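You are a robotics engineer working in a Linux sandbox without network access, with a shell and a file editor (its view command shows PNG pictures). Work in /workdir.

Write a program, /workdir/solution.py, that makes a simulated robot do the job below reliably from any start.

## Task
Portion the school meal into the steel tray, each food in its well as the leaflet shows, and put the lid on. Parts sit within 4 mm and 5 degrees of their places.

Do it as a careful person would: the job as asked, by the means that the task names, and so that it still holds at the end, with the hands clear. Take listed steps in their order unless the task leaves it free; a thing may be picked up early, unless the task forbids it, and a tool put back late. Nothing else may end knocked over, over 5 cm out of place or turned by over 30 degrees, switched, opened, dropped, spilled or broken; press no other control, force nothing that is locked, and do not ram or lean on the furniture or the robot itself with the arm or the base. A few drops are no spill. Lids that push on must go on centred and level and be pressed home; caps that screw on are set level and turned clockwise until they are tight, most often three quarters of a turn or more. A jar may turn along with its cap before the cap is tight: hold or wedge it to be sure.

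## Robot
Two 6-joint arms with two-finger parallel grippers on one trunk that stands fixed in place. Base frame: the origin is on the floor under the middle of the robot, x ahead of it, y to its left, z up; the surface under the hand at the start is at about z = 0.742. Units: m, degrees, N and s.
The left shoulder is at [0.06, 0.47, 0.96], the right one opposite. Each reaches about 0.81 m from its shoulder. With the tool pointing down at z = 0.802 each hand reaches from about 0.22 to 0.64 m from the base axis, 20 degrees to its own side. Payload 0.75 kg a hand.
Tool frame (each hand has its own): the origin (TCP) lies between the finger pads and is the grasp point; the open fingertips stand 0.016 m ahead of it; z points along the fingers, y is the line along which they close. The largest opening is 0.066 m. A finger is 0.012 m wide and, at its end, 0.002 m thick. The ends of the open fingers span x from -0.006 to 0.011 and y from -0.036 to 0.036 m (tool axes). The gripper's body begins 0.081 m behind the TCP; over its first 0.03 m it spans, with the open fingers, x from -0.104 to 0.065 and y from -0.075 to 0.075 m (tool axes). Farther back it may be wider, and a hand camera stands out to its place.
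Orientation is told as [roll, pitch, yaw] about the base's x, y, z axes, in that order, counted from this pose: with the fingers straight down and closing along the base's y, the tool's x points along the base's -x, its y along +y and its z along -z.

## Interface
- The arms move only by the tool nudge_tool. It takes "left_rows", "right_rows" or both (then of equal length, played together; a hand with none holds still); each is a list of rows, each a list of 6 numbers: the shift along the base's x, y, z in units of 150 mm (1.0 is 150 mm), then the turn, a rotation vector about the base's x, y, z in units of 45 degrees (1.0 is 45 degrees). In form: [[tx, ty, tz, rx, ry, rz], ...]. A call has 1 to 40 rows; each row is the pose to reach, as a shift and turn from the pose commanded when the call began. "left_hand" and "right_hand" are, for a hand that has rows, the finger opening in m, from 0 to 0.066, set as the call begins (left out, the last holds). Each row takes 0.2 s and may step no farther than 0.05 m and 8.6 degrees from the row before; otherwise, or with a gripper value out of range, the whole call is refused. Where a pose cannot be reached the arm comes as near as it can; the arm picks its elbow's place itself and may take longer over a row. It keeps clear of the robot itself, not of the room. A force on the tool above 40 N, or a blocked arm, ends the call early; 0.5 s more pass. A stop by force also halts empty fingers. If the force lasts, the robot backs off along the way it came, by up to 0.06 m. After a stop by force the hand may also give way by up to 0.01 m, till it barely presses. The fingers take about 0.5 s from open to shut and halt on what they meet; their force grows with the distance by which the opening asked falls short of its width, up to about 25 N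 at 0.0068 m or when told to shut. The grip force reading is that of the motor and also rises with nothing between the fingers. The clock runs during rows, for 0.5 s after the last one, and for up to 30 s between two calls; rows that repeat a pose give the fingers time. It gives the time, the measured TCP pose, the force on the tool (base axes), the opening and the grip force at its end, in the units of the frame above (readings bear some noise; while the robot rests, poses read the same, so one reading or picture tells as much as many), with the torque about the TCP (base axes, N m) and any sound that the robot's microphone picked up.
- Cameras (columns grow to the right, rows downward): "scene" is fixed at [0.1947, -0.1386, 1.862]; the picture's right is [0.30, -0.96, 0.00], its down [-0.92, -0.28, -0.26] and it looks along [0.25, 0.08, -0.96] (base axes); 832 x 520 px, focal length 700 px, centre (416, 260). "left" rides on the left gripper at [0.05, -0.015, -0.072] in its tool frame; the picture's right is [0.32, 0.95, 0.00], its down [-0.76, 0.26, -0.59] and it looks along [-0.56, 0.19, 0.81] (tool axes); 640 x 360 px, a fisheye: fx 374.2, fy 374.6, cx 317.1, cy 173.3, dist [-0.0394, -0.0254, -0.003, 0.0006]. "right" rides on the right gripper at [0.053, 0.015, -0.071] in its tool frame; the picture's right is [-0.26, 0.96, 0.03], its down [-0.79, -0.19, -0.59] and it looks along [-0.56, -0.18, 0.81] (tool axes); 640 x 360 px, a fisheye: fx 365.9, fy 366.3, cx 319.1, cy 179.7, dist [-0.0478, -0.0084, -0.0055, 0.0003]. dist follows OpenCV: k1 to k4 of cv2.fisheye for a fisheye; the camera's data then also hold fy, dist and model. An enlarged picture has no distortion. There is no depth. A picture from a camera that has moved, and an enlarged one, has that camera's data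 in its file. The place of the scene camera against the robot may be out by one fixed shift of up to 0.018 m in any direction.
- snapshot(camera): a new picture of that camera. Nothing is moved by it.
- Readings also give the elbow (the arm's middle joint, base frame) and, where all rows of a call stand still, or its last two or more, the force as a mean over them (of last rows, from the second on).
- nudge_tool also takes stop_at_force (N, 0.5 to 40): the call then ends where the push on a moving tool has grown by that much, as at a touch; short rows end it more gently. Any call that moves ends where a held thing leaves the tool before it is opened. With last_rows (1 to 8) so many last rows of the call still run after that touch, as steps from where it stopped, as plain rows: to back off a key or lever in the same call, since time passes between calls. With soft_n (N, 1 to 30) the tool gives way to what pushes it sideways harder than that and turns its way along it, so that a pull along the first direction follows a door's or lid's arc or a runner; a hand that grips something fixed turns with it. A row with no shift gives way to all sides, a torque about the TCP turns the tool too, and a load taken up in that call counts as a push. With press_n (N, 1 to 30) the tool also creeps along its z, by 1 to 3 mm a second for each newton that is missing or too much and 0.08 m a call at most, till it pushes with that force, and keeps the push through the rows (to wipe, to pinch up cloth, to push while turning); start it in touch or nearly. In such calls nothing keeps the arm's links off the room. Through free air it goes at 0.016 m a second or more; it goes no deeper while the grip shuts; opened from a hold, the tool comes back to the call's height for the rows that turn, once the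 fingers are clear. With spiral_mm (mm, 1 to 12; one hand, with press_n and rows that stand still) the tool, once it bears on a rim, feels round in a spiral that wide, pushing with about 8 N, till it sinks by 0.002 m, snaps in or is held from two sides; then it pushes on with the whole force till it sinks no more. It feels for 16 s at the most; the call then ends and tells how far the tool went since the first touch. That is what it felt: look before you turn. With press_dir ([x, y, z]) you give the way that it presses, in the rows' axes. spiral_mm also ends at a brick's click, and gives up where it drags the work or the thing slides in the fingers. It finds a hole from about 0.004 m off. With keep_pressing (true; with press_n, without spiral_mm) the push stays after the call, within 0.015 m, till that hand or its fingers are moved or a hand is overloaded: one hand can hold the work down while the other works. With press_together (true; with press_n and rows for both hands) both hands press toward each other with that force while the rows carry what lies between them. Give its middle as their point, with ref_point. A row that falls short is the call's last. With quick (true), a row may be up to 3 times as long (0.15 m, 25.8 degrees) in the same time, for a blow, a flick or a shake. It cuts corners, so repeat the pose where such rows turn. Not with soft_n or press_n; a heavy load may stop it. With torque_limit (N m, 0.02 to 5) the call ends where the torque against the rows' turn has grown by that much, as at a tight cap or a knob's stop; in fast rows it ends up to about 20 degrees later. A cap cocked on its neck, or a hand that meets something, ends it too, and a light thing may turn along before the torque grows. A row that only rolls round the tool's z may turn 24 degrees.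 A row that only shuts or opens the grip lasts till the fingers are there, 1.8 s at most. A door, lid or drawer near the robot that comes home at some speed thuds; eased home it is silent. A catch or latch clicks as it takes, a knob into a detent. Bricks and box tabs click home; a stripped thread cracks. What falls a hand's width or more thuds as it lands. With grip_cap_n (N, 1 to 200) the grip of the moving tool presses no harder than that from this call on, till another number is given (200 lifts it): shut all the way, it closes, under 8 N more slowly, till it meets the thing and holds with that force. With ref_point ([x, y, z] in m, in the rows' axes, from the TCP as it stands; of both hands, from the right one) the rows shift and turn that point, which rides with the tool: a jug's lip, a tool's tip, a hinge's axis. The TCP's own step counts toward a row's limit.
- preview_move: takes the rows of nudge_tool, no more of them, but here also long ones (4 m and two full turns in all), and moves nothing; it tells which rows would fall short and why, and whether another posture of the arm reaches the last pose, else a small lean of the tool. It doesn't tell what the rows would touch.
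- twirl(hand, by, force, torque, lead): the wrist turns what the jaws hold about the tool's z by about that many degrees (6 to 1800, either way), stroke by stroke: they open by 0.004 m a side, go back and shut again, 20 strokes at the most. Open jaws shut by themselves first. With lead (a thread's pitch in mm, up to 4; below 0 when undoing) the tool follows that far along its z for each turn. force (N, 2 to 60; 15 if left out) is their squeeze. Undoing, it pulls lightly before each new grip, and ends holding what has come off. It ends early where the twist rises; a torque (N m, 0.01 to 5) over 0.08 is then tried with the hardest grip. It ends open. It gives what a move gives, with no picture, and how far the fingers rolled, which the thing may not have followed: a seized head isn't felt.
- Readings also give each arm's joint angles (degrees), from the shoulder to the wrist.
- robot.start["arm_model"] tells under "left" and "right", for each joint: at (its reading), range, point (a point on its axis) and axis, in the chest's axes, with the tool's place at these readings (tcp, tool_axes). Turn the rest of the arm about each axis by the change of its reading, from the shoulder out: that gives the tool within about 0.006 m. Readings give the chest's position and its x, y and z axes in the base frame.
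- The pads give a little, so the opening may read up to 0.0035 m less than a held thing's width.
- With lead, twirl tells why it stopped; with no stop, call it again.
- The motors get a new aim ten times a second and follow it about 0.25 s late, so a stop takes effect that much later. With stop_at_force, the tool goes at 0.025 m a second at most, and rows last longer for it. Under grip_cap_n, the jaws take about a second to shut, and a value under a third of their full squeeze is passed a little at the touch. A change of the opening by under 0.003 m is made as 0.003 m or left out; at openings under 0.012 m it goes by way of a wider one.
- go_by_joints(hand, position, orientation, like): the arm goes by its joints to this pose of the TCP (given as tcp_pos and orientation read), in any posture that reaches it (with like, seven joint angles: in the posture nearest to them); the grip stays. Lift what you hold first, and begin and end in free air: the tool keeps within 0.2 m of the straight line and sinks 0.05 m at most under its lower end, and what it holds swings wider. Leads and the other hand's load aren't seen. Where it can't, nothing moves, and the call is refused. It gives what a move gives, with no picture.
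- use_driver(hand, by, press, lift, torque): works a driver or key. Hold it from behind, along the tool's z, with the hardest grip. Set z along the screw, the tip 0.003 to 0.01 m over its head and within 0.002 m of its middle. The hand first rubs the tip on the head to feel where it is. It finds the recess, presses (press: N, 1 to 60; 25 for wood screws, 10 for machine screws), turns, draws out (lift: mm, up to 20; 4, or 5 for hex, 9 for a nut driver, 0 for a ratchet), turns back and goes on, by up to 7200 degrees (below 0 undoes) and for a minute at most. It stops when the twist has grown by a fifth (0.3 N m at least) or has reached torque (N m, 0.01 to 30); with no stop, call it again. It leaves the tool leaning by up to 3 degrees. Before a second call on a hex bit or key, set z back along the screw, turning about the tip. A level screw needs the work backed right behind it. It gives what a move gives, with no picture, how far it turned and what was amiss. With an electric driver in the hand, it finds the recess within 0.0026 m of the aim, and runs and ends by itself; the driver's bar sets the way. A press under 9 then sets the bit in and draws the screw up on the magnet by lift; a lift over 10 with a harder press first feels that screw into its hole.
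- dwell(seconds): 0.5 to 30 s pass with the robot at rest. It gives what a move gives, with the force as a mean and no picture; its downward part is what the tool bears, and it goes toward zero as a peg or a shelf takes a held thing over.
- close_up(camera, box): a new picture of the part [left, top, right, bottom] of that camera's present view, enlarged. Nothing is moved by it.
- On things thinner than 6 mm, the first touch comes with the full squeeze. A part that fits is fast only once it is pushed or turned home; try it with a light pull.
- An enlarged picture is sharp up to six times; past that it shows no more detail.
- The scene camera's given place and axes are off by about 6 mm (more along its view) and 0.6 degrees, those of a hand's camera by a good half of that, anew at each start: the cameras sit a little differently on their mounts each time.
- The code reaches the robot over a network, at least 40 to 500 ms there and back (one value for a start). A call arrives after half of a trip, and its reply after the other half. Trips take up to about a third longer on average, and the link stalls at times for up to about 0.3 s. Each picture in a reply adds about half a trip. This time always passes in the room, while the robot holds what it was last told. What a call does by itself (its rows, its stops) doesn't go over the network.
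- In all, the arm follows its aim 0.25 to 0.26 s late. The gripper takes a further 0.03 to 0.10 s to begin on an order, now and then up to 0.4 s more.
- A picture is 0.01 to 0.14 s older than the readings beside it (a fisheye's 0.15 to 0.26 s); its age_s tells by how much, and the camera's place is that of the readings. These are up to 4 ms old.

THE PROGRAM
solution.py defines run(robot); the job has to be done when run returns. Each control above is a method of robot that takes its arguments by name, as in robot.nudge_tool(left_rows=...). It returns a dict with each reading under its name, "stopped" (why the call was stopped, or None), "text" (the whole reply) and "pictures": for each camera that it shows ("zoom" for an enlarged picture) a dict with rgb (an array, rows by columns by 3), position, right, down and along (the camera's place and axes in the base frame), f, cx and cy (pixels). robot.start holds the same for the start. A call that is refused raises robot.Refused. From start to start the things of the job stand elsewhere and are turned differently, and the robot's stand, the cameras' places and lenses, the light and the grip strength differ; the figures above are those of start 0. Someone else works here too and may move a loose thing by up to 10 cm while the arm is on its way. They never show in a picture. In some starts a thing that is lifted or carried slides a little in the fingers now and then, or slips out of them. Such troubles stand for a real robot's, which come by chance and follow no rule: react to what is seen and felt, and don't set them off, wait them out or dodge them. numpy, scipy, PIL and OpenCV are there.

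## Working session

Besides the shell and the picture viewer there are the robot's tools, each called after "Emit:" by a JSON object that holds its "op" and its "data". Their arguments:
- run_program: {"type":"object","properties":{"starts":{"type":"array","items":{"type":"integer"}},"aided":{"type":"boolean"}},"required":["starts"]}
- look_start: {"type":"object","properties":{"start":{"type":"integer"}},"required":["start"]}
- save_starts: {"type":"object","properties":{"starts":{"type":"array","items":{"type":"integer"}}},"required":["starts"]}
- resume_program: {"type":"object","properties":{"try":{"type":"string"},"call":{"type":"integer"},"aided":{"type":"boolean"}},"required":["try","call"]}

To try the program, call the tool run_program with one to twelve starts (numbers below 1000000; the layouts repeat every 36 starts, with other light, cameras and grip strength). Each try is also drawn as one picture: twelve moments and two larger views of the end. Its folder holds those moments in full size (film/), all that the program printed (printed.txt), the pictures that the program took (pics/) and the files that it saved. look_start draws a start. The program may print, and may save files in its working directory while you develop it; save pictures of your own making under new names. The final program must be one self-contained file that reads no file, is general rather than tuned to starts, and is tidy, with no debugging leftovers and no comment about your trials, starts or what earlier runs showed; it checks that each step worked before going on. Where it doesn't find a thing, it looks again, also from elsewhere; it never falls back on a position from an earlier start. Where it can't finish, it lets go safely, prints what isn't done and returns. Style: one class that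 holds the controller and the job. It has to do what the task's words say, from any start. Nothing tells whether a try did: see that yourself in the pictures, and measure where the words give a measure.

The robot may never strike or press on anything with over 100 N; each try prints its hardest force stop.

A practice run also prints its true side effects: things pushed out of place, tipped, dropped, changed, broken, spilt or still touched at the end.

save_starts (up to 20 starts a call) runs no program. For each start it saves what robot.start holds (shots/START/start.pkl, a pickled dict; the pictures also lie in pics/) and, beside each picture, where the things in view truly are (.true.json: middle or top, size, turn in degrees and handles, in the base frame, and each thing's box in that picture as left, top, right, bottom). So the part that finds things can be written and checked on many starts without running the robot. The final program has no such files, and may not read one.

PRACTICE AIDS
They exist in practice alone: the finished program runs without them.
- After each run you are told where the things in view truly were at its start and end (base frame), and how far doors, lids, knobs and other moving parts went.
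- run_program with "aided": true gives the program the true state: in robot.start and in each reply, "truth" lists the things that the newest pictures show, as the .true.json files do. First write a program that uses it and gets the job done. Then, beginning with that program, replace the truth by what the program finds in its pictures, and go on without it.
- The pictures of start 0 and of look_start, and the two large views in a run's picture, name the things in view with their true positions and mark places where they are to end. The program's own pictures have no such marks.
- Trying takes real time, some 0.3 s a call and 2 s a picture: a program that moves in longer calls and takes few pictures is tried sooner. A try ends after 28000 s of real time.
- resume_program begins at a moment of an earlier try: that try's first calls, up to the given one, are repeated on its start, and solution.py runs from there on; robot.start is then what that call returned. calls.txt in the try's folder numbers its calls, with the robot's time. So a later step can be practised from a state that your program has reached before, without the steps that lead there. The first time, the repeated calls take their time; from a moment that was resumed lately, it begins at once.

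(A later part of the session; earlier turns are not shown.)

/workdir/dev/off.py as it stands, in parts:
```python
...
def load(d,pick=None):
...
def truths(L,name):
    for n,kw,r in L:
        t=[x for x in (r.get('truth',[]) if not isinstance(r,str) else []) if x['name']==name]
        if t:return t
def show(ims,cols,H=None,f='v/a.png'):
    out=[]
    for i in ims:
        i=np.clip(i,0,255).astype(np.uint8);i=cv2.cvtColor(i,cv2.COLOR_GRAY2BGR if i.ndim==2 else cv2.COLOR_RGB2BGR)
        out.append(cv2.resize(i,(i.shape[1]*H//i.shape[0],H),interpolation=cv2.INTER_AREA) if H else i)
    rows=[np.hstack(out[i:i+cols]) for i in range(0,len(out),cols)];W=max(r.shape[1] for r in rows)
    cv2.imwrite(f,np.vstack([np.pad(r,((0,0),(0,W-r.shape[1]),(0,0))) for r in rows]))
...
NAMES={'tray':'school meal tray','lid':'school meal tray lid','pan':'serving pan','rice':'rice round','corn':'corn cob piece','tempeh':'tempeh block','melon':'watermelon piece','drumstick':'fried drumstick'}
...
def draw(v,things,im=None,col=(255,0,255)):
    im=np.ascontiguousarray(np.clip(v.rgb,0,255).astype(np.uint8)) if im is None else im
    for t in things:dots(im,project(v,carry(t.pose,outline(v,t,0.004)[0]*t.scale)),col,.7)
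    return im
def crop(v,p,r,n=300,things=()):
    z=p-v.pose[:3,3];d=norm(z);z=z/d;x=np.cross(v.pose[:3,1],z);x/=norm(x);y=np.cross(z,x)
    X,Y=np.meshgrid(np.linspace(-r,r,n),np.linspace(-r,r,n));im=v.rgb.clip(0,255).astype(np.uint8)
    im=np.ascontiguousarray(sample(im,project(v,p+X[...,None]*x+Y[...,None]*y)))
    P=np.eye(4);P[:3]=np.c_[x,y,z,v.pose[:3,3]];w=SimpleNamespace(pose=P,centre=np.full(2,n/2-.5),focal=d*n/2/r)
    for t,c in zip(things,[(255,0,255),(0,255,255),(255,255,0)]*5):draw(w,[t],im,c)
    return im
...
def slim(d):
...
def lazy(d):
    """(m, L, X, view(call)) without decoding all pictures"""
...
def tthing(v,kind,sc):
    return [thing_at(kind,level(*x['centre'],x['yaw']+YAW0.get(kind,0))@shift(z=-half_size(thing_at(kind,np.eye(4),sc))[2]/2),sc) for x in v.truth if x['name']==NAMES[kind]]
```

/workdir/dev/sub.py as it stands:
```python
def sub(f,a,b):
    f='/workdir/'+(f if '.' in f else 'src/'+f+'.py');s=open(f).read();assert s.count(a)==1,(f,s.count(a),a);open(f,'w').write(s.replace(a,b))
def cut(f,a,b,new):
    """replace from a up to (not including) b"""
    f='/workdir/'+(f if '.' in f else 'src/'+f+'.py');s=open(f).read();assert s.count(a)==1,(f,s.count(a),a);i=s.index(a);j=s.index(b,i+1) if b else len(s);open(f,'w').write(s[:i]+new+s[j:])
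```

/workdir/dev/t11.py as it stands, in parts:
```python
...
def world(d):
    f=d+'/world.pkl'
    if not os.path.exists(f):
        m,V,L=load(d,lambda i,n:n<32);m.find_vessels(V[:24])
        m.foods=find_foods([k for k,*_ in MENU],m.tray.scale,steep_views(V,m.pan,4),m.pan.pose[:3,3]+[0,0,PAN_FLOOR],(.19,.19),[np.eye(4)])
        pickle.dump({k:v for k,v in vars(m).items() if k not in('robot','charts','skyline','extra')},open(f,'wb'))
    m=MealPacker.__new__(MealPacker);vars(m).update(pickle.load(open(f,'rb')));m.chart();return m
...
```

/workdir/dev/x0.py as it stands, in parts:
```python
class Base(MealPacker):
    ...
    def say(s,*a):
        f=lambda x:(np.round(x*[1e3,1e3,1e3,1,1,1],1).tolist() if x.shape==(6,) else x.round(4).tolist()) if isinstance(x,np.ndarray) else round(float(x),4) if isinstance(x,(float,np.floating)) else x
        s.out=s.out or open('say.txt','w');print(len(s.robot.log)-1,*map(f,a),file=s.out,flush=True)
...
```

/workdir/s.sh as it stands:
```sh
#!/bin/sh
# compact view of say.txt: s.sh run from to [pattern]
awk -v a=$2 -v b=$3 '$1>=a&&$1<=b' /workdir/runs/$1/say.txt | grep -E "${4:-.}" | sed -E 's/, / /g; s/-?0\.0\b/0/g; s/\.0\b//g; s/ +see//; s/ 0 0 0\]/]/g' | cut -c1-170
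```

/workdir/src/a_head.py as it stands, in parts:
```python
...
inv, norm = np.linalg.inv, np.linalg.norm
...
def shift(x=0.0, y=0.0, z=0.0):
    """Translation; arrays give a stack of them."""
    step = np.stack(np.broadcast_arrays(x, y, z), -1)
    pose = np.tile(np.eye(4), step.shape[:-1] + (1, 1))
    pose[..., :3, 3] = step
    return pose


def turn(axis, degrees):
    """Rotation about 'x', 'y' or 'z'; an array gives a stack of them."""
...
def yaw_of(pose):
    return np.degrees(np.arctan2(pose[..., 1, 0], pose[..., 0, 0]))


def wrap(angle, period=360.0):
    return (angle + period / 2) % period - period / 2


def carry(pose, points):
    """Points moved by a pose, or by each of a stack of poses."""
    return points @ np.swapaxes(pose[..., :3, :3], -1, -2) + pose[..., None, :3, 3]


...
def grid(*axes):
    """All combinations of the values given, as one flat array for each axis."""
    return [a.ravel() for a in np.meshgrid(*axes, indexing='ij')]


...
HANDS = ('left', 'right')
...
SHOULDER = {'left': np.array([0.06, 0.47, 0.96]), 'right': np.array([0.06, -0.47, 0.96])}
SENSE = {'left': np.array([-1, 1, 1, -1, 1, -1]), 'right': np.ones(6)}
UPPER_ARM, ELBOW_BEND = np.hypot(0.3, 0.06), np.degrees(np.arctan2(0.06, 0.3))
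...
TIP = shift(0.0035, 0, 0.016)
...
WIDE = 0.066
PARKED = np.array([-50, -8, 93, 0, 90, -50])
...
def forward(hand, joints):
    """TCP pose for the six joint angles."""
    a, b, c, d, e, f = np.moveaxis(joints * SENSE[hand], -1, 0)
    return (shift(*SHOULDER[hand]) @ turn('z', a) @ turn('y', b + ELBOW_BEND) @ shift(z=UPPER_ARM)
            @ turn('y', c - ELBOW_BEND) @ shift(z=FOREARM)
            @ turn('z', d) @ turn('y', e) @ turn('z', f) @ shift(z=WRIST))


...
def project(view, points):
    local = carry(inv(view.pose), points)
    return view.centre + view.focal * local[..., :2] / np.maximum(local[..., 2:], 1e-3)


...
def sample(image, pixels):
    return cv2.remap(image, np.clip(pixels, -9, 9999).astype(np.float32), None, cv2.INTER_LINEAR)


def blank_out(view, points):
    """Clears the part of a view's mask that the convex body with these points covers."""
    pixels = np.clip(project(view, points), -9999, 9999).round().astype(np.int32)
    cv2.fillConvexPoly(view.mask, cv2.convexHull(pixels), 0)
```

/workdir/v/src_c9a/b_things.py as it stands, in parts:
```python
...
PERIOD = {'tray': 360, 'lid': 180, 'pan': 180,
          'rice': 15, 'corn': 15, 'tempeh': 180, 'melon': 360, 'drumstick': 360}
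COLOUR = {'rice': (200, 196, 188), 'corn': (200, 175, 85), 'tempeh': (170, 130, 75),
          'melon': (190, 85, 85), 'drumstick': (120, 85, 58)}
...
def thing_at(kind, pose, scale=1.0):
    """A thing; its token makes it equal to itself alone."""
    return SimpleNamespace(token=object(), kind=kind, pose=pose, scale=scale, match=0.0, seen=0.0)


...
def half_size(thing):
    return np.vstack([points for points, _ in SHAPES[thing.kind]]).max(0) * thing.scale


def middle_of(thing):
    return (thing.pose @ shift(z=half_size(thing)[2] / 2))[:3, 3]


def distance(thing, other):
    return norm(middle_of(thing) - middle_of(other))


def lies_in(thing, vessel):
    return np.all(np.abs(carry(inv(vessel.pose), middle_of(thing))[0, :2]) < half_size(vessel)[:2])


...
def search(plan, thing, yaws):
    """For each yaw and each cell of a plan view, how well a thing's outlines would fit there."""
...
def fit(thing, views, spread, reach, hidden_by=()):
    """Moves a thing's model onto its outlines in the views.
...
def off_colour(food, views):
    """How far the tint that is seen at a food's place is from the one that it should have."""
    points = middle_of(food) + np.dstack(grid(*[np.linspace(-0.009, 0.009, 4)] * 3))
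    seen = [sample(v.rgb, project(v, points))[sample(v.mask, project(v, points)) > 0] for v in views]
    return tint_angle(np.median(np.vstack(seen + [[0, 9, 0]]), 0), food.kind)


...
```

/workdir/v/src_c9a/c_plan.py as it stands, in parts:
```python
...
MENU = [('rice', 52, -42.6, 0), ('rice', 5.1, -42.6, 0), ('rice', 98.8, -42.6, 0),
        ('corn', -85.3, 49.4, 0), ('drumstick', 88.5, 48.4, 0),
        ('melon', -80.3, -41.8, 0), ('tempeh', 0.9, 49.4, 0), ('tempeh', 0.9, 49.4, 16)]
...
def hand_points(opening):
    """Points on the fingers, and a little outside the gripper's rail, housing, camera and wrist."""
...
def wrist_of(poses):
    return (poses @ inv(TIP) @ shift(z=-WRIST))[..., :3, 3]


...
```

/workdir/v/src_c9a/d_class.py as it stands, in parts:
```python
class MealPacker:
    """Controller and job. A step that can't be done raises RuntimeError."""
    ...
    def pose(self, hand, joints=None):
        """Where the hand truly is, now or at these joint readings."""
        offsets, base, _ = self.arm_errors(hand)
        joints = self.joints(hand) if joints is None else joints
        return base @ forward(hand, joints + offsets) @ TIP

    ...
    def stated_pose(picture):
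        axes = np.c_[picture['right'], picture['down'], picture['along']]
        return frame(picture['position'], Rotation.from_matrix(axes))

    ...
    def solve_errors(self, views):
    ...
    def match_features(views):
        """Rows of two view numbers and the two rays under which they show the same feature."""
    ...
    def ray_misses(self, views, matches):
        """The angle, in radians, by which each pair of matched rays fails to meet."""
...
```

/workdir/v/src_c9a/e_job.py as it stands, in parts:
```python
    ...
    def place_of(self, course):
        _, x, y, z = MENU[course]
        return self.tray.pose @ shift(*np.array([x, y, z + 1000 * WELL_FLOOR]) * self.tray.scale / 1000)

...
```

```bash
cd /workdir/dev; cat t12.py; python t12.py runs/040_start304 386 400 | cut -c1-170; cat > t78.py <<'E'
from off import *
m,L,X,view=lazy('runs/040_start304');ims=[]
b=[b for k,a,b in X if k==395][0];ims.append(crop(view(395),middle_of(b),.06,320,[b]))
b=[b for k,a,b in X if k==457][0]
for c in [c for c in m.pics if 450<c<=457]:ims.append(crop(view(c),middle_of(b),.08,320,[b]));print(c,view(c).pose[:3,3])
m,L,X,view=lazy('runs/040_start299');k,a,b=[x for x in X if x[0]==211][0]
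for c in (210,211):v=view(c);ims.append(draw(v,[a],draw(v,[b]),(255,255,0)))
show(ims[:4],4,f='v/b.png');show(ims[4:],2,520)
E
python t78.py
```

```text
"""calls with commanded minus measured joints"""
from off import *
L=slim(sys.argv[1])['log'];a,b=map(int,sys.argv[2:4])
np.set_printoptions(precision=1)
f=lambda x,p=0:' '.join('%.*f'%(p,v) for v in x)
for i,h,P,q,kw,r in replay(L):
    if a<=i<=b:print(i,h[0],len(P),'q',f(q),'| d',f(P[-1]-q,1),'| tip',f(1e3*(forward(h,q)@TIP)[:3,3]),'| F',f(r[h+'_contact_force']),'g%.0f'%(1e3*r[h+'_finger_gap']),'STOP' if r['stopped'] else '')
387 r 5 q 59 60 42 -8 71 12 | d -0.0 -1.3 -0.4 -0.1 -0.5 0.3 | tip 395 34 778 | F -2 -4 -0 g58 
388 r 4 q 59 61 42 -8 71 12 | d -0.0 -1.4 -0.5 -0.1 -0.3 -0.0 | tip 394 34 775 | F -2 -2 0 g58 
389 r 6 q 59 63 43 -9 68 13 | d -0.0 -1.6 -0.9 -0.0 -0.1 -0.1 | tip 394 33 745 | F -4 -6 -2 g58 
390 r 4 q 59 63 43 -9 67 13 | d -0.0 -1.4 -0.8 -0.0 0.3 0.1 | tip 396 35 748 | F 2 5 -1 g58 
391 r 4 q 59 63 43 -8 68 13 | d -0.0 -1.5 -0.2 -0.1 -0.2 0.1 | tip 396 36 750 | F 4 7 -1 g58 
392 r 4 q 59 63 43 -8 68 13 | d -0.0 -1.5 -0.5 -0.1 -0.4 0.0 | tip 395 34 750 | F -5 -10 -0 g58 
393 r 4 q 59 63 43 -8 68 13 | d -0.0 -1.5 -0.6 -0.1 -0.4 -0.0 | tip 395 34 750 | F -5 -9 1 g58 
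394 r 7 q 59 63 42 -8 69 13 | d -0.0 -1.4 -0.3 -0.1 -0.6 0.0 | tip 395 34 752 | F -6 -10 1 g44 
396 r 13 q 39 56 45 -8 73 11 | d 0.3 -1.4 -0.9 -0.3 0.1 0.2 | tip 542 -115 810 | F -1 -1 -1 g29 STOP
397 r 14 q 59 59 41 -8 71 11 | d -0.2 -0.1 -0.3 0.1 0.4 0.1 | tip 399 42 799 | F 6 10 0 g0 
398 r 5 q 59 59 40 -8 73 12 | d 0.2 -0.3 0.2 0.0 -0.4 0.0 | tip 401 39 803 | F -6 -9 -1 g0 
399 r 5 q 59 59 40 -8 73 11 | d 0.3 0.1 0.2 -0.2 -0.4 0.1 | tip 400 39 803 | F -7 -12 0 g0 
400 r 5 q 59 59 41 -8 72 11 | d 0.2 -0.0 -0.8 0.2 0.3 0.1 | tip 399 36 796 | F -1 -2 -0 g0 
452 [ 0.51 -0.19  1.11]
454 [ 0.51 -0.19  1.11]
457 [ 0.27 -0.3   1.81]
```

View /workdir/v/a.png

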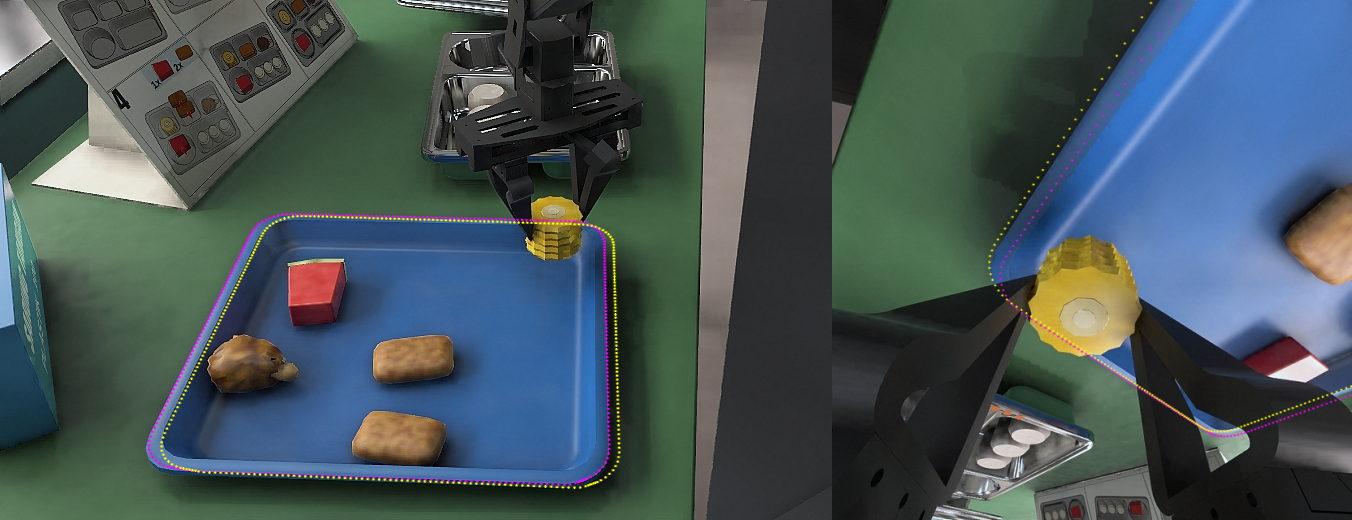

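View /workdir/v/b.png

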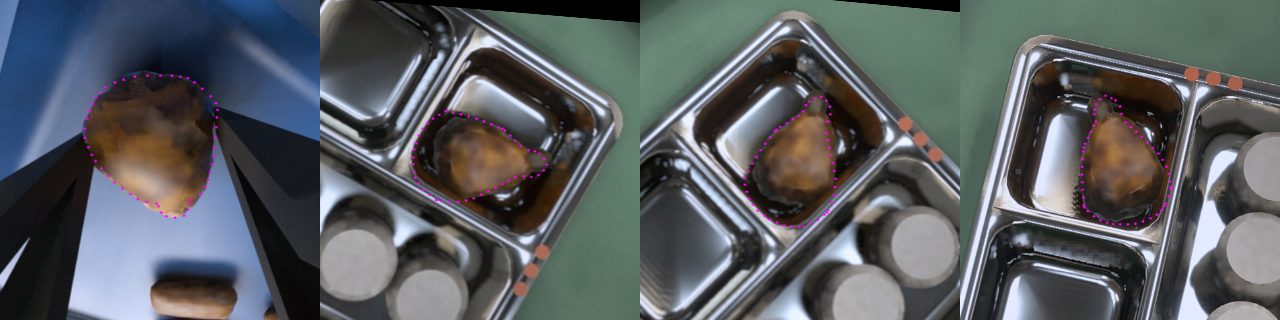

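```bash
cd /workdir/dev; cat > t79.py <<'E'
from off import *
for d in sorted(glob.glob('runs/03[289]_*')+glob.glob('runs/04*')):
    D=slim(d);t=truths(D['log'],NAMES['pan'])[0];W=pickle.load(open(d+'/world.pkl','rb'));p=W['pan']
    print(d[5:],t['size'],'mine %.3f'%p.scale,(2e3*half_size(p)[:2]-1e3*np.sort(t['size'][:2])[::-1]).round(1),'yaw %.0f'%wrap(yaw_of(p.pose)-t['yaw']-90,180),'tray %.1f'%(285*W['tray'].scale-1e3*truths(D['log'],NAMES['tray'])[0]['size'][1]),'lid %.1f'%(2e3*half_size(W['lid'])[0]-1e3*truths(D['log'],NAMES['lid'])[0]['size'][1]))
E
python t79.py; cd ..; ./s.sh 040_start316 130 420 | grep -vE " (lid|pan|tray) m" | cut -c1-140 | head -70
```

```text
032_start144 [0.298, 0.312, 0.024] mine 1.032 [18.3  1.4] yaw 0 tray -0.7 lid -2.6
032_start149 [0.305, 0.319, 0.021] mine 1.054 [18.4  0.8] yaw -1 tray -1.2 lid -1.3
032_start165 [0.284, 0.298, 0.024] mine 0.993 [19.7  4. ] yaw 0 tray -0.6 lid -1.4
032_start169 [0.299, 0.314, 0.022] mine 1.036 [17.6  1.5] yaw -0 tray -0.8 lid -3.2
032_start173 [0.283, 0.297, 0.022] mine 0.986 [18.4  2.8] yaw 0 tray -0.4 lid -2.1
032_start179 [0.278, 0.292, 0.023] mine 0.970 [18.3  3.2] yaw 0 tray -0.1 lid -1.5
038_start216 [0.298, 0.312, 0.024] mine 1.036 [19.6  2.5] yaw 0 tray 1.1 lid -2.5
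038_start217 [0.294, 0.308, 0.023] mine 1.022 [18.9  2.2] yaw 1 tray -1.1 lid -2.2
038_start220 [0.291, 0.305, 0.023] mine 1.012 [18.7  2.4] yaw 0 tray -1.2 lid -2.6
038_start227 [0.287, 0.301, 0.023] mine 1.001 [19.2  3.2] yaw 0 tray -0.4 lid -2.9
038_start237 [0.284, 0.298, 0.024] mine 0.991 [19.2  3.5] yaw 1 tray -0.6 lid -2.1
038_start251 [0.278, 0.292, 0.023] mine 0.969 [18.   2.9] yaw 0 tray -0.5 lid -1.1
039_start290 [0.306, 0.321, 0.023] mine 1.063 [19.1  2.2] yaw 1 tray -0.4 lid -1.6
039_start295 [0.275, 0.288, 0.021] mine 0.954 [17.3  1.7] yaw 0 tray -0.8 lid -1.5
039_start297 [0.29, 0.304, 0.021] mine 1.005 [17.6  1.5] yaw -0 tray 0.6 lid -3.1
039_start302 [0.313, 0.328, 0.022] mine 1.083 [18.4  0.9] yaw -0 tray -0.1 lid -2.5
039_start305 [0.293, 0.307, 0.021] mine 1.015 [17.7  1.2] yaw 0 tray -0.7 lid -3.6
039_start314 [0.308, 0.322, 0.021] mine 1.067 [19.5  1.5] yaw -1 tray -0.3 lid 0.5
040_start299 [0.287, 0.301, 0.023] mine 1.002 [19.6  3.6] yaw 0 tray -0.9 lid -2.5
040_start301 [0.268, 0.281, 0.023] mine 0.931 [16.8  1.9] yaw -0 tray -1.5 lid -1.9
040_start303 [0.27, 0.283, 0.02] mine 0.939 [17.4  2.2] yaw -0 tray -0.2 lid -1.8
040_start304 [0.306, 0.321, 0.024] mine 1.061 [18.5  1.7] yaw -0 tray -0.8 lid -2.0
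040_start316 [0.312, 0.327, 0.022] mine 1.084 [19.8  2.3] yaw -0 tray 0.2 lid -1.5
040_start318 [0.277, 0.29, 0.022] mine 0.959 [17.   1.2] yaw 0 tray -1.1 lid -3.0
130 rice m0.77 s1.00 [0.2 -0.5 0.2] err [0 -0.2 -0.8]
134 shut 0.0438 0.0406 4 [0 0.9 1.4]
135 rice m0.87 s0.75 [0.2 -0.1 -0.1] err [0.2 -0.9 -0.4]
139 rice m0.87 s0.73 [0.3 -0.1 -0.6 0.1 0 0] err [0.1 -0.4 0.1]
145 down [0 0 0.2 -0.1 0 0.1]
152 rice m0.72 s1.00 [-0.7 0.5 0] err [0.5 -0.8 -0.5]
152 == rice left 16.1171 lean 0
157 rice m0.93 s1.00 [0.5 -0.3 0.6] err [1.8 -0.5 -0.3]
161 shut 0.0438 0.0395 3.9 [0.9 -0.1 0.6 -0.3 -0.4 0]
162 rice m0.99 s0.73 [-0.1 -0.8 -0.2] err [1.4 -0.2 0.1]
166 rice m0.95 s0.73 [0.2 -0.3 -0.8 0.1 0 0] err [0.9 -0.3 1.4]
171 down [0.4 0.3 0.8 -0.2 -0.3 0.2]
176 rice m0.81 s1.00 [0.5 -0.6 0.3] err [1.2 -0.1 -0.3]
176 == rice right 4.107 lean 18
181 rice m0.86 s1.00 [-0.2 0 0] err [1.4 -0.1 -0.3]
186 shut 0.0438 0.0406 4.2 [1.1 1.9 2 0.2 -0.3 -0.3]
187 rice m0.99 s0.74 [1.1 0.6 0] err [0.7 -0.1 0]
191 rice m0.89 s0.73 [0.2 -0.5 0 -0.4 0 0] err [0 1.2 0.3 1 0 0]
202 down [0 0.3 -0.6 0 0.1 0.2]
209 rice m0.65 s1.00 [-0.1 0.1 0] err [0.3 -0.9 -0.5]
210 rice m0.70 s1.00 [-1.1 1.8 0] err [1 -1.1 -0.5]
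210 == rice left 16.0778 lean 0
215 rice m0.87 s1.00 [0.7 -0.2 0.5] err [1 -0.6 -0.3]
222 shut 0.0438 0.0392 4.3 [0.1 1 0.8 0.4 0.2 -0.1]
223 rice m0.94 s0.73 [-0.7 -0.3 -0.2] err [1 -1.1 0.3]
227 rice m0.96 s0.73 [0.2 -0.3 -0.7 0.1 0.2 0] err [1.4 -0.3 0.8]
232 down [0.2 0.1 1.1 -0.3 -0.3 0]
237 rice m0.84 s1.00 [0.3 0.4 0.3] err [1.4 -0.2 -0.3]
237 == rice right 4.0693 lean 18
242 rice m0.89 s1.00 [-0.2 -0.4 -0.1] err [1.6 0.2 -0.3]
247 shut 0.0438 0.0395 4.3 [-0.4 -0.8 0.4 -0.5 0.2 0.2]
248 rice m0.93 s0.72 [0.4 -0.5 -0.2] err [1.4 -1.4 0.1]
252 rice m0.95 s0.72 [0 0.6 -0.3 0.6 0 0] err [1.5 -3.1 1.1]
261 down [1.6 0.6 1.1 0.1 -0.2 -0.3]
268 rice m0.52 s0.87 [0.5 -0.8 0] err [0.3 -0.6 -0.5]
269 rice m0.61 s0.91 [2.3 -1.3 0] err [0.1 -0.5 -0.5]
272 rice m0.59 s1.74 [0.4 -0.9 0] err [0.3 -0.4 -0.5]
273 rice m0.61 s1.83 [2.3 -1.3 0] err [0.1 -0.5 -0.5]
273 == rice right 1.0577 lean 6
275 rice m0.77 s0.90 [-0.5 0.3 0.2] err [0.6 -0.8 -0.7]
278 shut 0.0438 0.0406 3.5 [0.6 -0.3 0.1 0.1 0 0]
279 rice m0.70 s0.58 [0.7 -0.3 -0.1] err [1.1 -0.6 -0.2]
283 rice m0.95 s0.72 [0 0.6 -0.6 0.1 -0.2 0] err [1.2 -1.1 1]
292 down [-1.3 -0.7 0.2 -0.3 0.3 0]
299 rice m0.56 s0.87 [0.1 0.1 0] err [0.5 -0.4 -0.5]
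300 rice m0.56 s0.93 [-1.9 -1.8 0] err [0.6 0.1 -0.5]
303 rice m0.55 s1.74 [0.1 0.1 0] err [0.5 -0.3 -0.5]
304 rice m0.62 s2.00 [-1.9 -1.8 0] err [0.6 0.2 -0.5]
304 TROUBLE RuntimeError('the rice does not lie as it was put') [('portion' 1857) ('serve' 1820) ('transfer' 1445)]
308 survey
333 found temp 1.00 temp 0.99 corn 0.96 melo 0.98 drum 0.94
345 rice m0.46 s3.00 [0 0 0] err [-28.9 71 -8.3]
345 stray [0.571 -0.231 0.7764] tilt 86.3597 8.7341
345 rice m0.73 s2.32 [0 0 0] err [1.2 7.3 -12.2]
345 stray [0.571 -0.231 0.7764] tilt 97.4316 8.822
349 rice m0.77 s1.00 [0.1 0.2 0] err [0.6 -0.6 -0.5]
350 rice m0.59 s1.00 [-0.1 0 0] err [0.5 0.1 -0.5]
350 improve tray 8202 1 55.0094 55.0094
350 improve pan 3942 12 588.9748 544.1317
350 slide pan right 2.0601 [-8.9 -58.5 0] [-0.0415 -0.1452 0.0108]
355 pinch 0.0112 [1 1 0.5]
356 slid 0.0109 [0.9 2.6 0]
376 found temp 1.00 temp 1.00 corn 0.96 melo 0.99 drum 0.97
376 improve pan 3344 12 520.2435 520.2435
376 improve tray 4340 30 500 500
376 TROUBLE RuntimeError('no way was found to serve the rice') [('portion' 1857) ('serve' 1817) ('find_way' 1848)]
376 survey
401 found temp 1.00 temp 1.00 melo 0.98 corn 0.92 drum 0.92
405 rice m0.73 s1.00 [0 0.1 0] err [0.6 -0.4 -0.5]
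406 rice m0.57 s1.00 [0 0.1 0] err [0.6 0.3 -0.5]
```

```bash
cd /workdir/dev; cat > t78.py <<'E'
from off import *
m,L,X,view=lazy('runs/040_start316');ims=[]
for c in (268,300,303,304):
    b=[b for k,a,b in X if k==c][0];ims.append(crop(view(c),middle_of(b),.05,320,[b]))
m,L,X,view=lazy('runs/040_start299');k,a,b=[x for x in X if x[0]==211][0]
for c,p in((210,(.16,0)),(210,(-.16,0)),(211,(-.15,-.12)),(243,(.16,0))):ims.append(crop(view(c),carry(a.pose,np.array([[*p,.02]]))[0],.06,320,[b,a]))
print(a.pose[:3,3],yaw_of(a.pose),truths(L,NAMES['pan']),[c for c in m.pics if 240<c<250])
show(ims,4)
E
python t78.py
```

```text
[0.43 0.24 0.74] 11.133512525697922 [{'name': 'serving pan', 'centre': [0.424, 0.239, 0.757], 'size': [0.287, 0.301, 0.023], 'yaw': -79.0, 'tilt': 0, 'foot_top_z': [0.745, 0.769]}] [243, 245, 248]
```

View /workdir/v/a.png

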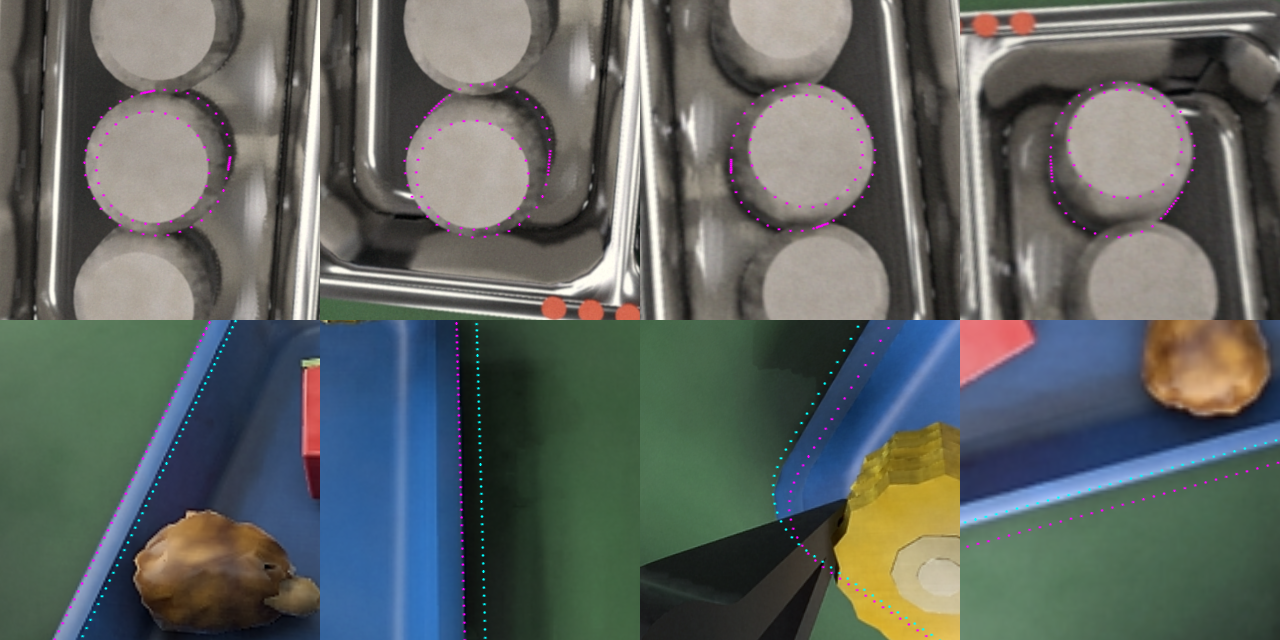

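```bash
cd /workdir/dev; cat > t80.py <<'E'
from off import *
for d in sorted(glob.glob('runs/03[289]_*')+glob.glob('runs/04*')):
    m,L,X,view=lazy(d);o=[]
    V=[view(i) for i in m.pics[:24]];M=m.match_features(V);e=np.abs(m.ray_misses(V,M));sc=M[:,0]<4
    for kind in('tray','pan','lid'):
        c,a,b=[x for x in X if x[2].kind==kind][0];vs=[view(i) for i in m.pics if i<=c][-3:]
        F=lambda vs:fit(fit(b,vs,(.006,.006,0,0,0,1,0),.015),vs,(.004,.004,0,0,0,1,0),.005)
        h,s=F(vs[:2]),F(vs[2:]);o.append('%s %.1f (%.1f) m%.2f'%(kind,1e3*norm((h.pose-s.pose)[:3,3]),1e3*norm((h.pose-b.pose)[:3,3]),s.match))
    print(d[5:],V[0].pose[:3,3],'scene matches',sc.sum(),(sc&(e<.002)).sum(),'hand',(~sc&(e<.002)).sum(),*o,flush=True)
E
python t80.py
```

```text
032_start144 [ 0.19 -0.22  1.84] scene matches 1845 977 hand 4028 tray 0.9 (0.3) m0.95 pan 1.4 (0.3) m1.00 lid 0.1 (0.0) m0.85
032_start149 [ 0.01 -0.41  1.79] scene matches 2537 1347 hand 4620 tray 0.3 (0.1) m0.82 pan 0.7 (0.4) m1.00 lid 13.7 (0.0) m0.83
032_start165 [-0.04 -0.49  2.11] scene matches 2295 1162 hand 4202 tray 1.0 (0.4) m0.86 pan 3.2 (0.3) m0.98 lid 0.3 (0.0) m1.00
032_start169 [-0.12 -0.15  2.13] scene matches 2925 1679 hand 5612 tray 1.0 (0.3) m0.87 pan 0.9 (0.2) m1.00 lid 0.9 (0.1) m0.73
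032_start173 [ 0.23 -0.09  1.85] scene matches 1851 869 hand 5117 tray 1.7 (0.7) m0.70 pan 1.1 (0.1) m0.92 lid 1.3 (0.5) m0.71
032_start179 [ 0.19 -0.26  1.9 ] scene matches 2042 1188 hand 5558 tray 0.5 (0.2) m0.96 pan 1.6 (0.2) m1.00 lid 1.1 (0.2) m0.92
038_start216 [ 0.17 -0.36  1.8 ] scene matches 2635 1142 hand 4685 tray 0.3 (0.2) m0.94 pan 0.8 (0.3) m1.00 lid 0.4 (0.1) m0.87
038_start217 [ 0.24 -0.22  1.86] scene matches 2632 1170 hand 5343 tray 1.6 (0.7) m0.91 pan 1.3 (0.7) m1.00 lid 1.0 (0.2) m0.96
038_start220 [ 0.11 -0.06  1.88] scene matches 2738 1574 hand 5980 tray 1.6 (0.2) m0.68 pan 2.3 (0.4) m0.75 lid 0.5 (0.1) m0.96
038_start227 [0.06 0.35 1.69] scene matches 1933 968 hand 6348 tray 0.8 (0.3) m0.91 pan 2.5 (0.5) m0.88 lid 0.4 (0.0) m0.88
038_start237 [ 0.1  -0.45  1.78] scene matches 2380 1161 hand 4880 tray 0.2 (0.1) m0.92 pan 3.0 (0.4) m0.99 lid 0.3 (0.1) m0.89
038_start251 [ 0.03 -0.3   1.84] scene matches 2912 1483 hand 4639 tray 1.2 (0.5) m0.92 pan 2.8 (0.4) m1.00 lid 0.5 (0.1) m0.67
039_start290 [ 0.31 -0.33  1.85] scene matches 2361 1157 hand 4802 tray 1.2 (0.4) m0.93 pan 0.8 (0.5) m1.00 lid 0.2 (0.0) m0.88
039_start295 [ 0.27 -0.11  1.84] scene matches 1824 928 hand 5391 tray 0.6 (0.2) m0.77 pan 0.2 (0.0) m1.00 lid 0.6 (0.3) m0.78
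039_start297 [ 0.26 -0.19  1.8 ] scene matches 2654 1030 hand 4747 tray 1.2 (0.3) m0.80 pan 1.7 (0.7) m1.00 lid 1.5 (1.1) m0.86
039_start302 [ 0.08 -0.25  2.14] scene matches 1960 1203 hand 4165 tray 0.7 (0.2) m0.69 pan 0.4 (0.2) m1.00 lid 0.7 (0.3) m0.68
039_start305 [ 0.14 -0.18  1.79] scene matches 1997 1230 hand 5385 tray 0.5 (0.2) m0.95 pan 0.1 (0.0) m1.00 lid 0.6 (0.1) m0.84
039_start314 [ 0.36 -0.28  1.83] scene matches 1880 833 hand 3847 tray 0.5 (0.1) m0.93 pan 0.9 (0.6) m1.00 lid 0.5 (0.2) m0.75
040_start299 [0.19 0.76 1.28] scene matches 0 0 hand 5616 tray 0.0 (0.0) m0.00 pan 0.0 (0.0) m0.00 lid 0.0 (0.0) m0.00
040_start301 [ 0.33 -0.23  1.82] scene matches 1380 708 hand 3690 tray 1.2 (0.4) m0.86 pan 1.6 (0.2) m1.00 lid 0.7 (0.2) m0.85
040_start303 [ 0.37 -0.14  1.86] scene matches 1567 775 hand 4603 tray 0.6 (0.2) m0.86 pan 1.1 (0.6) m1.00 lid 0.6 (0.2) m0.72
040_start304 [ 0.27 -0.3   1.81] scene matches 1962 787 hand 4320 tray 1.2 (0.3) m0.72 pan 0.5 (0.2) m1.00 lid 1.4 (0.2) m0.62
040_start316 [ 0.19 -0.23  2.16] scene matches 1861 1060 hand 5438 tray 0.3 (0.1) m0.92 pan 0.5 (0.3) m1.00 lid 0.9 (0.1) m0.81
040_start318 [-0.03 -0.34  1.79] scene matches 2130 1334 hand 4784 tray 0.9 (0.3) m0.95 pan 1.1 (0.3) m1.00 lid 1.4 (0.1) m0.97
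```

```bash
cd /workdir; python - <<'E'
import glob,json,numpy as np,re
P={}
for f in glob.glob('shots/*/pics/*scene.json')+glob.glob('runs/*/pics/000_scene.json'):
    j=json.load(open(f));n=int(re.search(r'(?:shots/|start)(\d+)',f).group(1));P[n]=(j['position'],j['along'],j['f'])
print(len(P))
for n,(p,a,f) in sorted(P.items(),key=lambda x:x[1][0][2])[:14]:print(n,np.round(p,2),np.round(a,2),f)
A=np.array([p for p,a,f in P.values()]);print(np.percentile(A,[0,5,50,95,100],axis=0).round(2))
E
cd dev; cat > t78.py <<'E'
from off import *
m,L,X,view=lazy('runs/040_start299');ims=[m.robot.start['pictures']['scene']['rgb']]
for c in m.pics[:4]+[248]:v=view(c);ims.append(v.raw*(.5+.5*v.mask[...,None]))
show(ims,3,280)
E
python t78.py
```

```text
90
299 [0.19 0.76 1.28] [ 0.2  -0.82 -0.53] 659.7
2 [-0.12  0.33  1.39] [ 0.69 -0.41 -0.59] 653.3
35 [ 0.1  -1.09  1.42] [ 0.37  0.73 -0.58] 653.7
27 [ 0.5  -1.06  1.45] [ 0.04  0.78 -0.62] 535.3
227 [0.06 0.35 1.71] [ 0.35 -0.31 -0.88] 518.6
19 [0.07 0.74 1.75] [ 0.28 -0.64 -0.72] 714.3
103 [ 0.18 -0.19  1.76] [ 0.33  0.08 -0.94] 714.3
24 [ 0.12 -0.2   1.77] [ 0.37  0.11 -0.92] 712.1
9 [ 0.38 -0.49  1.77] [ 0.14  0.37 -0.92] 483.6
26 [ 0.46 -1.07  1.77] [ 0.1   0.71 -0.7 ] 695.5
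114 [ 0.29 -0.13  1.77] [ 0.24  0.03 -0.97] 582.8
30 [0.23 0.71 1.77] [ 0.09 -0.67 -0.74] 714.3
17 [ 0.11 -0.24  1.78] [ 0.37  0.23 -0.9 ] 699.4
6 [ 0.42 -0.37  1.78] [ 0.09  0.25 -0.96] 517.3
[[-0.13 -1.09  1.28]
 [-0.02 -0.49  1.73]
 [ 0.19 -0.23  1.84]
 [ 0.42  0.18  2.14]
 [ 0.5   0.76  2.17]]
```

View /workdir/v/a.png

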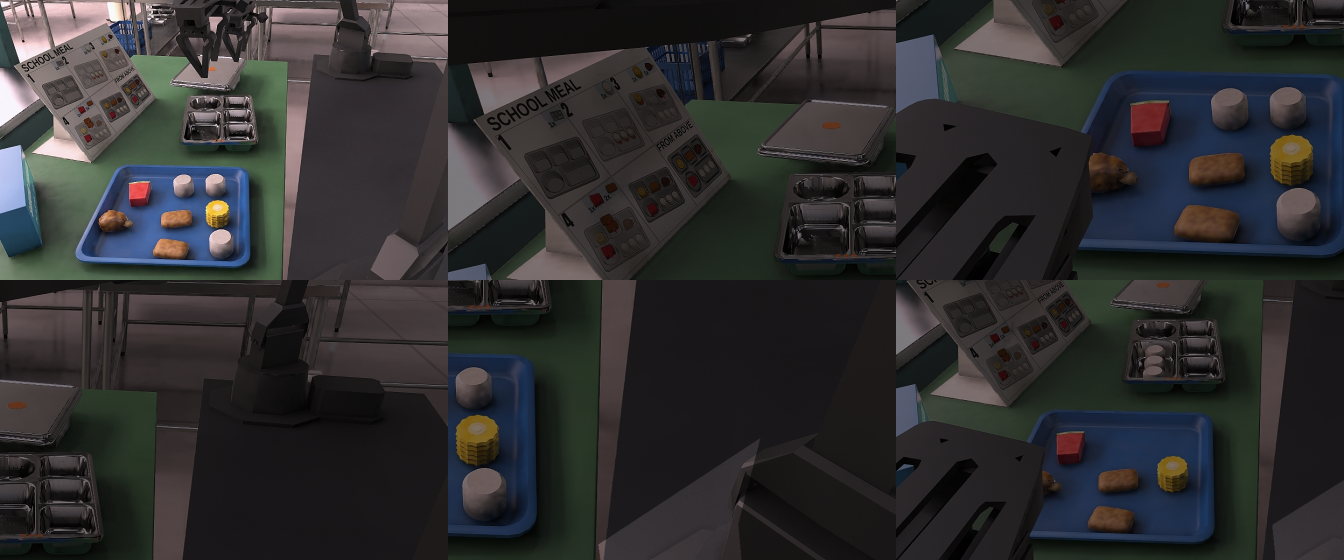

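```bash
cd /workdir/dev; cat > e_.py <<'E'
from sub import *
sub('a_head',"""    pixels = np.clip(project(view, points), -9999, 9999).round().astype(np.int32)
    cv2.fillConvexPoly(view.mask, cv2.convexHull(pixels), 0)
""","""    points = points[carry(inv(view.pose), points)[:, 2] > 0.01]
    if len(points):
        pixels = np.clip(project(view, points), -9999, 9999).round().astype(np.int32)
        cv2.fillConvexPoly(view.mask, cv2.convexHull(pixels), 0)
""")
E
cat > t81.py <<'E'
from off import *
import off
def blank(view,points):
    z=carry(inv(view.pose),points)[:,2]-0.01
    if (z<=0).all():return
    a,b=points[z>0],points[z<=0];s=z[z>0][:,None]/(z[z>0][:,None]-z[z<=0])
    points=np.r_[a,(a[:,None]+s[...,None]*(b-a[:,None])).reshape(-1,3)]
    cv2.fillConvexPoly(view.mask,cv2.convexHull(np.clip(project(view,points),-30000,30000).round().astype(np.int32)),0)
off.blank_out=blank
m,L,X,view=lazy('runs/040_start299');V=[view(i) for i in m.pics[:24]]
print([v.mask.mean().round(2) for v in V[:6]])
m.errors*=0;m.solve_errors(V);print(m.errors[-6:]*[1e3,1e3,1e3,1,1,1])
M=m.match_features(V);e=np.abs(m.ray_misses(V,M));sc=M[:,0]<4;print(sc.sum(),(sc&(e<.002)).sum())
for kind in('tray','pan','lid'):
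    c,a,b=[x for x in X if x[2].kind==kind][0];vs=[view(i) for i in m.pics if i<=c][-3:]
    F=lambda vs:fit(fit(b,vs,(.006,.006,0,0,0,1,0),.015),vs,(.004,.004,0,0,0,1,0),.005)
    h,s=F(vs[:2]),F(vs[2:]);print('%s %.1f (%.1f) m%.2f s%.2f'%(kind,1e3*norm((h.pose-s.pose)[:3,3]),1e3*norm((h.pose-b.pose)[:3,3]),s.match,s.seen))
E
python t81.py
```

```text
[np.float64(0.0), np.float64(0.0), np.float64(0.0), np.float64(0.08), np.float64(0.76), np.float64(0.76)]
[0. 0. 0. 0. 0. 0.]
0 0
tray 0.0 (0.0) m0.00 s0.00
pan 0.1 (0.1) m0.00 s0.00
lid 0.0 (0.0) m0.00 s0.00
```

Emit:
{"op": "save_starts", "data": {"starts": [400,401,402,403,404,405,406,407,408,409,410,411,412,413,414,415,416,417,418,419]}}

```text
shots/400: start.pkl, pics/000_scene.true.json, pics/000_right.true.json, pics/000_left.true.json
shots/401: start.pkl, pics/000_scene.true.json, pics/000_right.true.json, pics/000_left.true.json
shots/402: start.pkl, pics/000_scene.true.json, pics/000_right.true.json, pics/000_left.true.json
shots/403: start.pkl, pics/000_scene.true.json, pics/000_right.true.json, pics/000_left.true.json
shots/404: start.pkl, pics/000_scene.true.json, pics/000_right.true.json, pics/000_left.true.json
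shots/405: start.pkl, pics/000_scene.true.json, pics/000_right.true.json, pics/000_left.true.json
shots/406: start.pkl, pics/000_scene.true.json, pics/000_right.true.json, pics/000_left.true.json
shots/407: start.pkl, pics/000_scene.true.json, pics/000_right.true.json, pics/000_left.true.json
shots/408: start.pkl, pics/000_scene.true.json, pics/000_right.true.json, pics/000_left.true.json
shots/409: start.pkl, pics/000_scene.true.json, pics/000_right.true.json, pics/000_left.true.json
shots/410: start.pkl, pics/000_scene.true.json, pics/000_right.true.json, pics/000_left.true.json
shots/411: start.pkl, pics/000_scene.true.json, pics/000_right.true.json, pics/000_left.true.json
shots/412: start.pkl, pics/000_scene.true.json, pics/000_right.true.json, pics/000_left.true.json
shots/413: start.pkl, pics/000_scene.true.json, pics/000_right.true.json, pics/000_left.true.json
shots/414: start.pkl, pics/000_scene.true.json, pics/000_right.true.json, pics/000_left.true.json
shots/415: start.pkl, pics/000_scene.true.json, pics/000_right.true.json, pics/000_left.true.json
shots/416: start.pkl, pics/000_scene.true.json, pics/000_right.true.json, pics/000_left.true.json
shots/417: start.pkl, pics/000_scene.true.json, pics/000_right.true.json, pics/000_left.true.json
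shots/418: start.pkl, pics/000_scene.true.json, pics/000_right.true.json, pics/000_left.true.json
shots/419: start.pkl, 
```

```bash
cd /workdir/dev; cat > e_.py <<'E'
from sub import *
sub('a_head',"""    pixels = np.clip(project(view, points), -9999, 9999).round().astype(np.int32)
    cv2.fillConvexPoly(view.mask, cv2.convexHull(pixels), 0)
""","""    points = points[carry(inv(view.pose), points)[:, 2] > 0.01]
    if len(points):
        pixels = np.clip(project(view, points), -9999, 9999).round().astype(np.int32)
        cv2.fillConvexPoly(view.mask, cv2.convexHull(pixels), 0)
""")
E
python e_.py; cat > t82.py <<'E'
from off import *
import json,re
P={}
for f in glob.glob('shots/*/pics/*scene.json')+glob.glob('runs/*/pics/000_scene.json'):
    P[int(re.search(r'(?:shots/|start)(\d+)',f).group(1))]=json.load(open(f))
def limbs(hand,q):
    pose=forward(hand,q)@TIP;p=hand_points(WIDE);cube=np.transpose(grid(*[(-0.04, 0.04)] * 3))
    a,b=(q*SENSE[hand])[:2];el=(shift(*SHOULDER[hand])@turn('z',a)@turn('y',b+ELBOW_BEND)@shift(z=UPPER_ARM))[:3,3]
    return [carry(pose,p)]+[(np.linspace(a,b,9)[:,None]+cube).reshape(-1,3) for a,b in((wrist_of(pose),el),(el,SHOULDER[hand]))]
W=np.dstack(grid(np.linspace(.25,.8,12),np.linspace(-.65,.4,22),[.77]))
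for n,j in sorted(P.items()):
    if abs(j['position'][1]+.2)<.45 and n%40:continue
    o=[]
    for h in HANDS:
      o.append(h)
      for q1 in(10,-20,-50,-80,-110,-140):
        v=SimpleNamespace(pose=MealPacker.stated_pose(j),focal=100,centre=np.array([200,200]),mask=np.ones((400,400),np.uint8))
        for l in limbs(h,np.r_[q1,PARKED[1:]]):blank_out(v,l)
        o.append('%3d'%(100-100*sample(v.mask,project(v,W)).mean()))
    print(n,np.array(j['position']),*o)
E
python t82.py
```

```text
0 [ 0.19 -0.14  1.86] left   0   0   0   0   0   0 right  14   0   0   0   0   0
2 [-0.12  0.33  1.39] left   0   0   0   0   0   0 right   0   0   0   0   0   0
12 [ 0.23 -1.08  1.82] left   0   0   0   0   0   0 right  34  33  19   0   0   0
19 [0.07 0.74 1.75] left  34  23   5   0   0   0 right   0   0   0   0   0   0
26 [ 0.46 -1.07  1.77] left   0   0   0   0   0   0 right  21  20   5   0   0   0
27 [ 0.5  -1.06  1.45] left   0   0   0   0   0   0 right   7  19   0   0   0   0
30 [0.23 0.71 1.77] left  26  12   0   0   0   0 right   0   0   0   0   0   0
35 [ 0.1  -1.09  1.42] left   0   0   0   0   0   0 right   9  23  57  55   0   0
227 [0.06 0.35 1.71] left   7   0   0   0   0   0 right   0   0   0   0   0   0
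299 [0.19 0.76 1.28] left  21  32 100   0   0   0 right   0   0   0   0   0   0
400 [ 0.34 -0.97  1.59] left   0   0   0   0   0   0 right  28  47  17   0   0   0
403 [-0.13  0.85  2.15] left  22  16   5   2   0   0 right   0   0   0   0   0   0
413 [0.36 0.95 1.7 ] left  34  28   3   0   0   0 right   0   0   0   0   0   0
```

```bash
cd /workdir/dev; cat > t83.py <<'E'
from off import *
import re
R={}
for f in glob.glob('runs/03[289]_*/say.txt')+glob.glob('runs/04*/say.txt'):
    k=None
    for l in open(f):
        p=l.split()
        if p[1]=='==':k=p[2]
        elif p[1]=='shut' and len(p)==11:
            v=[float(x.strip('[],')) for x in p[2:]]
            if v[1]>.02:R.setdefault(k,[]).append([1e3*(v[0]-v[1]),v[2],norm(v[3:5]),v[5]])
for k,A in R.items():A=np.array(A);print(k,len(A),'squeeze,force,lat,z',A.mean(0),A.std(0),'z top',np.sort(A[:,3])[-4:],'force',np.sort(A[:,1])[[0,1,-2,-1]])
# absent foods
B={}
for d in sorted(glob.glob('runs/039_*')+glob.glob('runs/04*')):
    m,L,X,view=lazy(d);T=None
    for c,a,b in X:
        if b.kind=='tray':T=c,a,b
        elif b.kind in COLOUR and T and all(L[i][0]=='close_up' for i in range(T[0],c+1)) and abs(a.pose[2,3]-b.pose[2,3])<1e-7 and lies_in(b,T[2]):
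            w=SimpleNamespace(truth=L[T[0]][2]['truth']);al=[x for k in COLOUR for x in tthing(w,k,b.scale)];m.tray=T[2];v=None
            for i in range(7):
                g=thing_at(MENU[i][0],m.place_of(i),b.scale)
                if distance(g,b)>.1:continue
                near=min([distance(g,x) for x in al],default=1)
                if .005<near<.035:continue
                v=v or view(c);s=fit(g,[v],(.003,.003,0,0,0,4*(PERIOD[g.kind]>15),0),.006)
                P=(s.pose@shift(z=half_size(s)[2]))[:3,3]+np.dstack(grid(*[np.linspace(-.01,.01,6)]*2,[0]));C=sample(v.rgb,project(v,P)).mean(2)
                if s.seen>.45:B.setdefault((g.kind,near<.01),[]).append([s.match,C.mean(),C.std()/(C.mean()+1),off_colour(s,[v])])
for k,A in sorted(B.items()):print(k,len(A),*np.percentile(A,[0,10,90,100],axis=0).T)
E
python t83.py
```

```text
rice 123 squeeze,force,lat,z [3.53 4.35 0.91 0.23] [0.48 0.8  0.55 1.33] z top [2.7 2.9 3.5 4.6] force [2.3 2.4 5.7 5.9]
corn 47 squeeze,force,lat,z [1.1  5.91 0.84 0.25] [0.74 1.08 0.61 1.28] z top [2.3 2.8 3.2 4.5] force [3.1 3.3 7.1 7.6]
drumstick 47 squeeze,force,lat,z [0.87 4.42 0.95 0.05] [0.44 0.72 0.58 1.57] z top [2.7 2.8 3.5 3.5] force [3.  3.2 5.6 5.7]
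melon 45 squeeze,force,lat,z [1.65 4.35 0.81 0.26] [0.34 0.79 0.57 1.51] z top [2.6 3.5 3.8 5.3] force [3.  3.1 5.7 5.8]
tempeh 79 squeeze,force,lat,z [1.16 4.49 0.96 0.18] [0.26 0.82 0.67 1.19] z top [2.  2.5 2.9 4.2] force [2.6 2.7 6.1 6.6]
('corn', np.True_) 37 [0.8  0.82 0.96 1.  ] [ 48.13 130.22 186.27 190.92] [0.03 0.04 0.11 1.31] [ 4.49  7.53 26.55 31.79]
('drumstick', np.False_) 79 [0.25 0.36 0.55 0.69] [ 15.31  41.64  88.62 172.87] [0.06 0.22 0.85 1.96] [44.75 57.73 81.98 85.86]
('drumstick', np.True_) 23 [0.69 0.77 0.98 1.  ] [ 0.    4.79 85.59 98.11] [0.   0.04 0.96 1.44] [ 3.77  4.02  9.66 10.09]
('melon', np.False_) 65 [0.16 0.21 0.35 0.39] [ 21.19  42.41 188.13 252.71] [0.04 0.06 0.9  1.59] [60.77 68.42 82.15 84.88]
('melon', np.True_) 12 [0.9  0.91 1.   1.  ] [ 38.07  65.21 110.3  114.63] [0.03 0.04 0.41 1.01] [ 4.41  4.45 11.29 11.54]
('rice', np.False_) 75 [0.07 0.12 0.26 0.36] [ 12.4   50.08 120.21 226.55] [0.03 0.08 0.53 1.89] [ 0.86  2.74 34.55 39.43]
('rice', np.True_) 280 [0.56 0.66 0.87 0.96] [ 28.1  150.51 198.12 232.16] [0.01 0.01 0.03 2.16] [ 1.84  3.11 11.68 13.21]
('tempeh', np.False_) 100 [0.34 0.51 0.79 0.97] [  9.72  33.85 104.24 214.29] [0.05 0.11 0.95 1.66] [49.45 53.81 92.35 97.28]
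('tempeh', np.True_) 26 [0.56 0.61 0.95 1.  ] [ 41.71  79.39 134.08 147.64] [0.05 0.05 0.84 1.38] [ 2.05  2.43  6.32 14.15]
```

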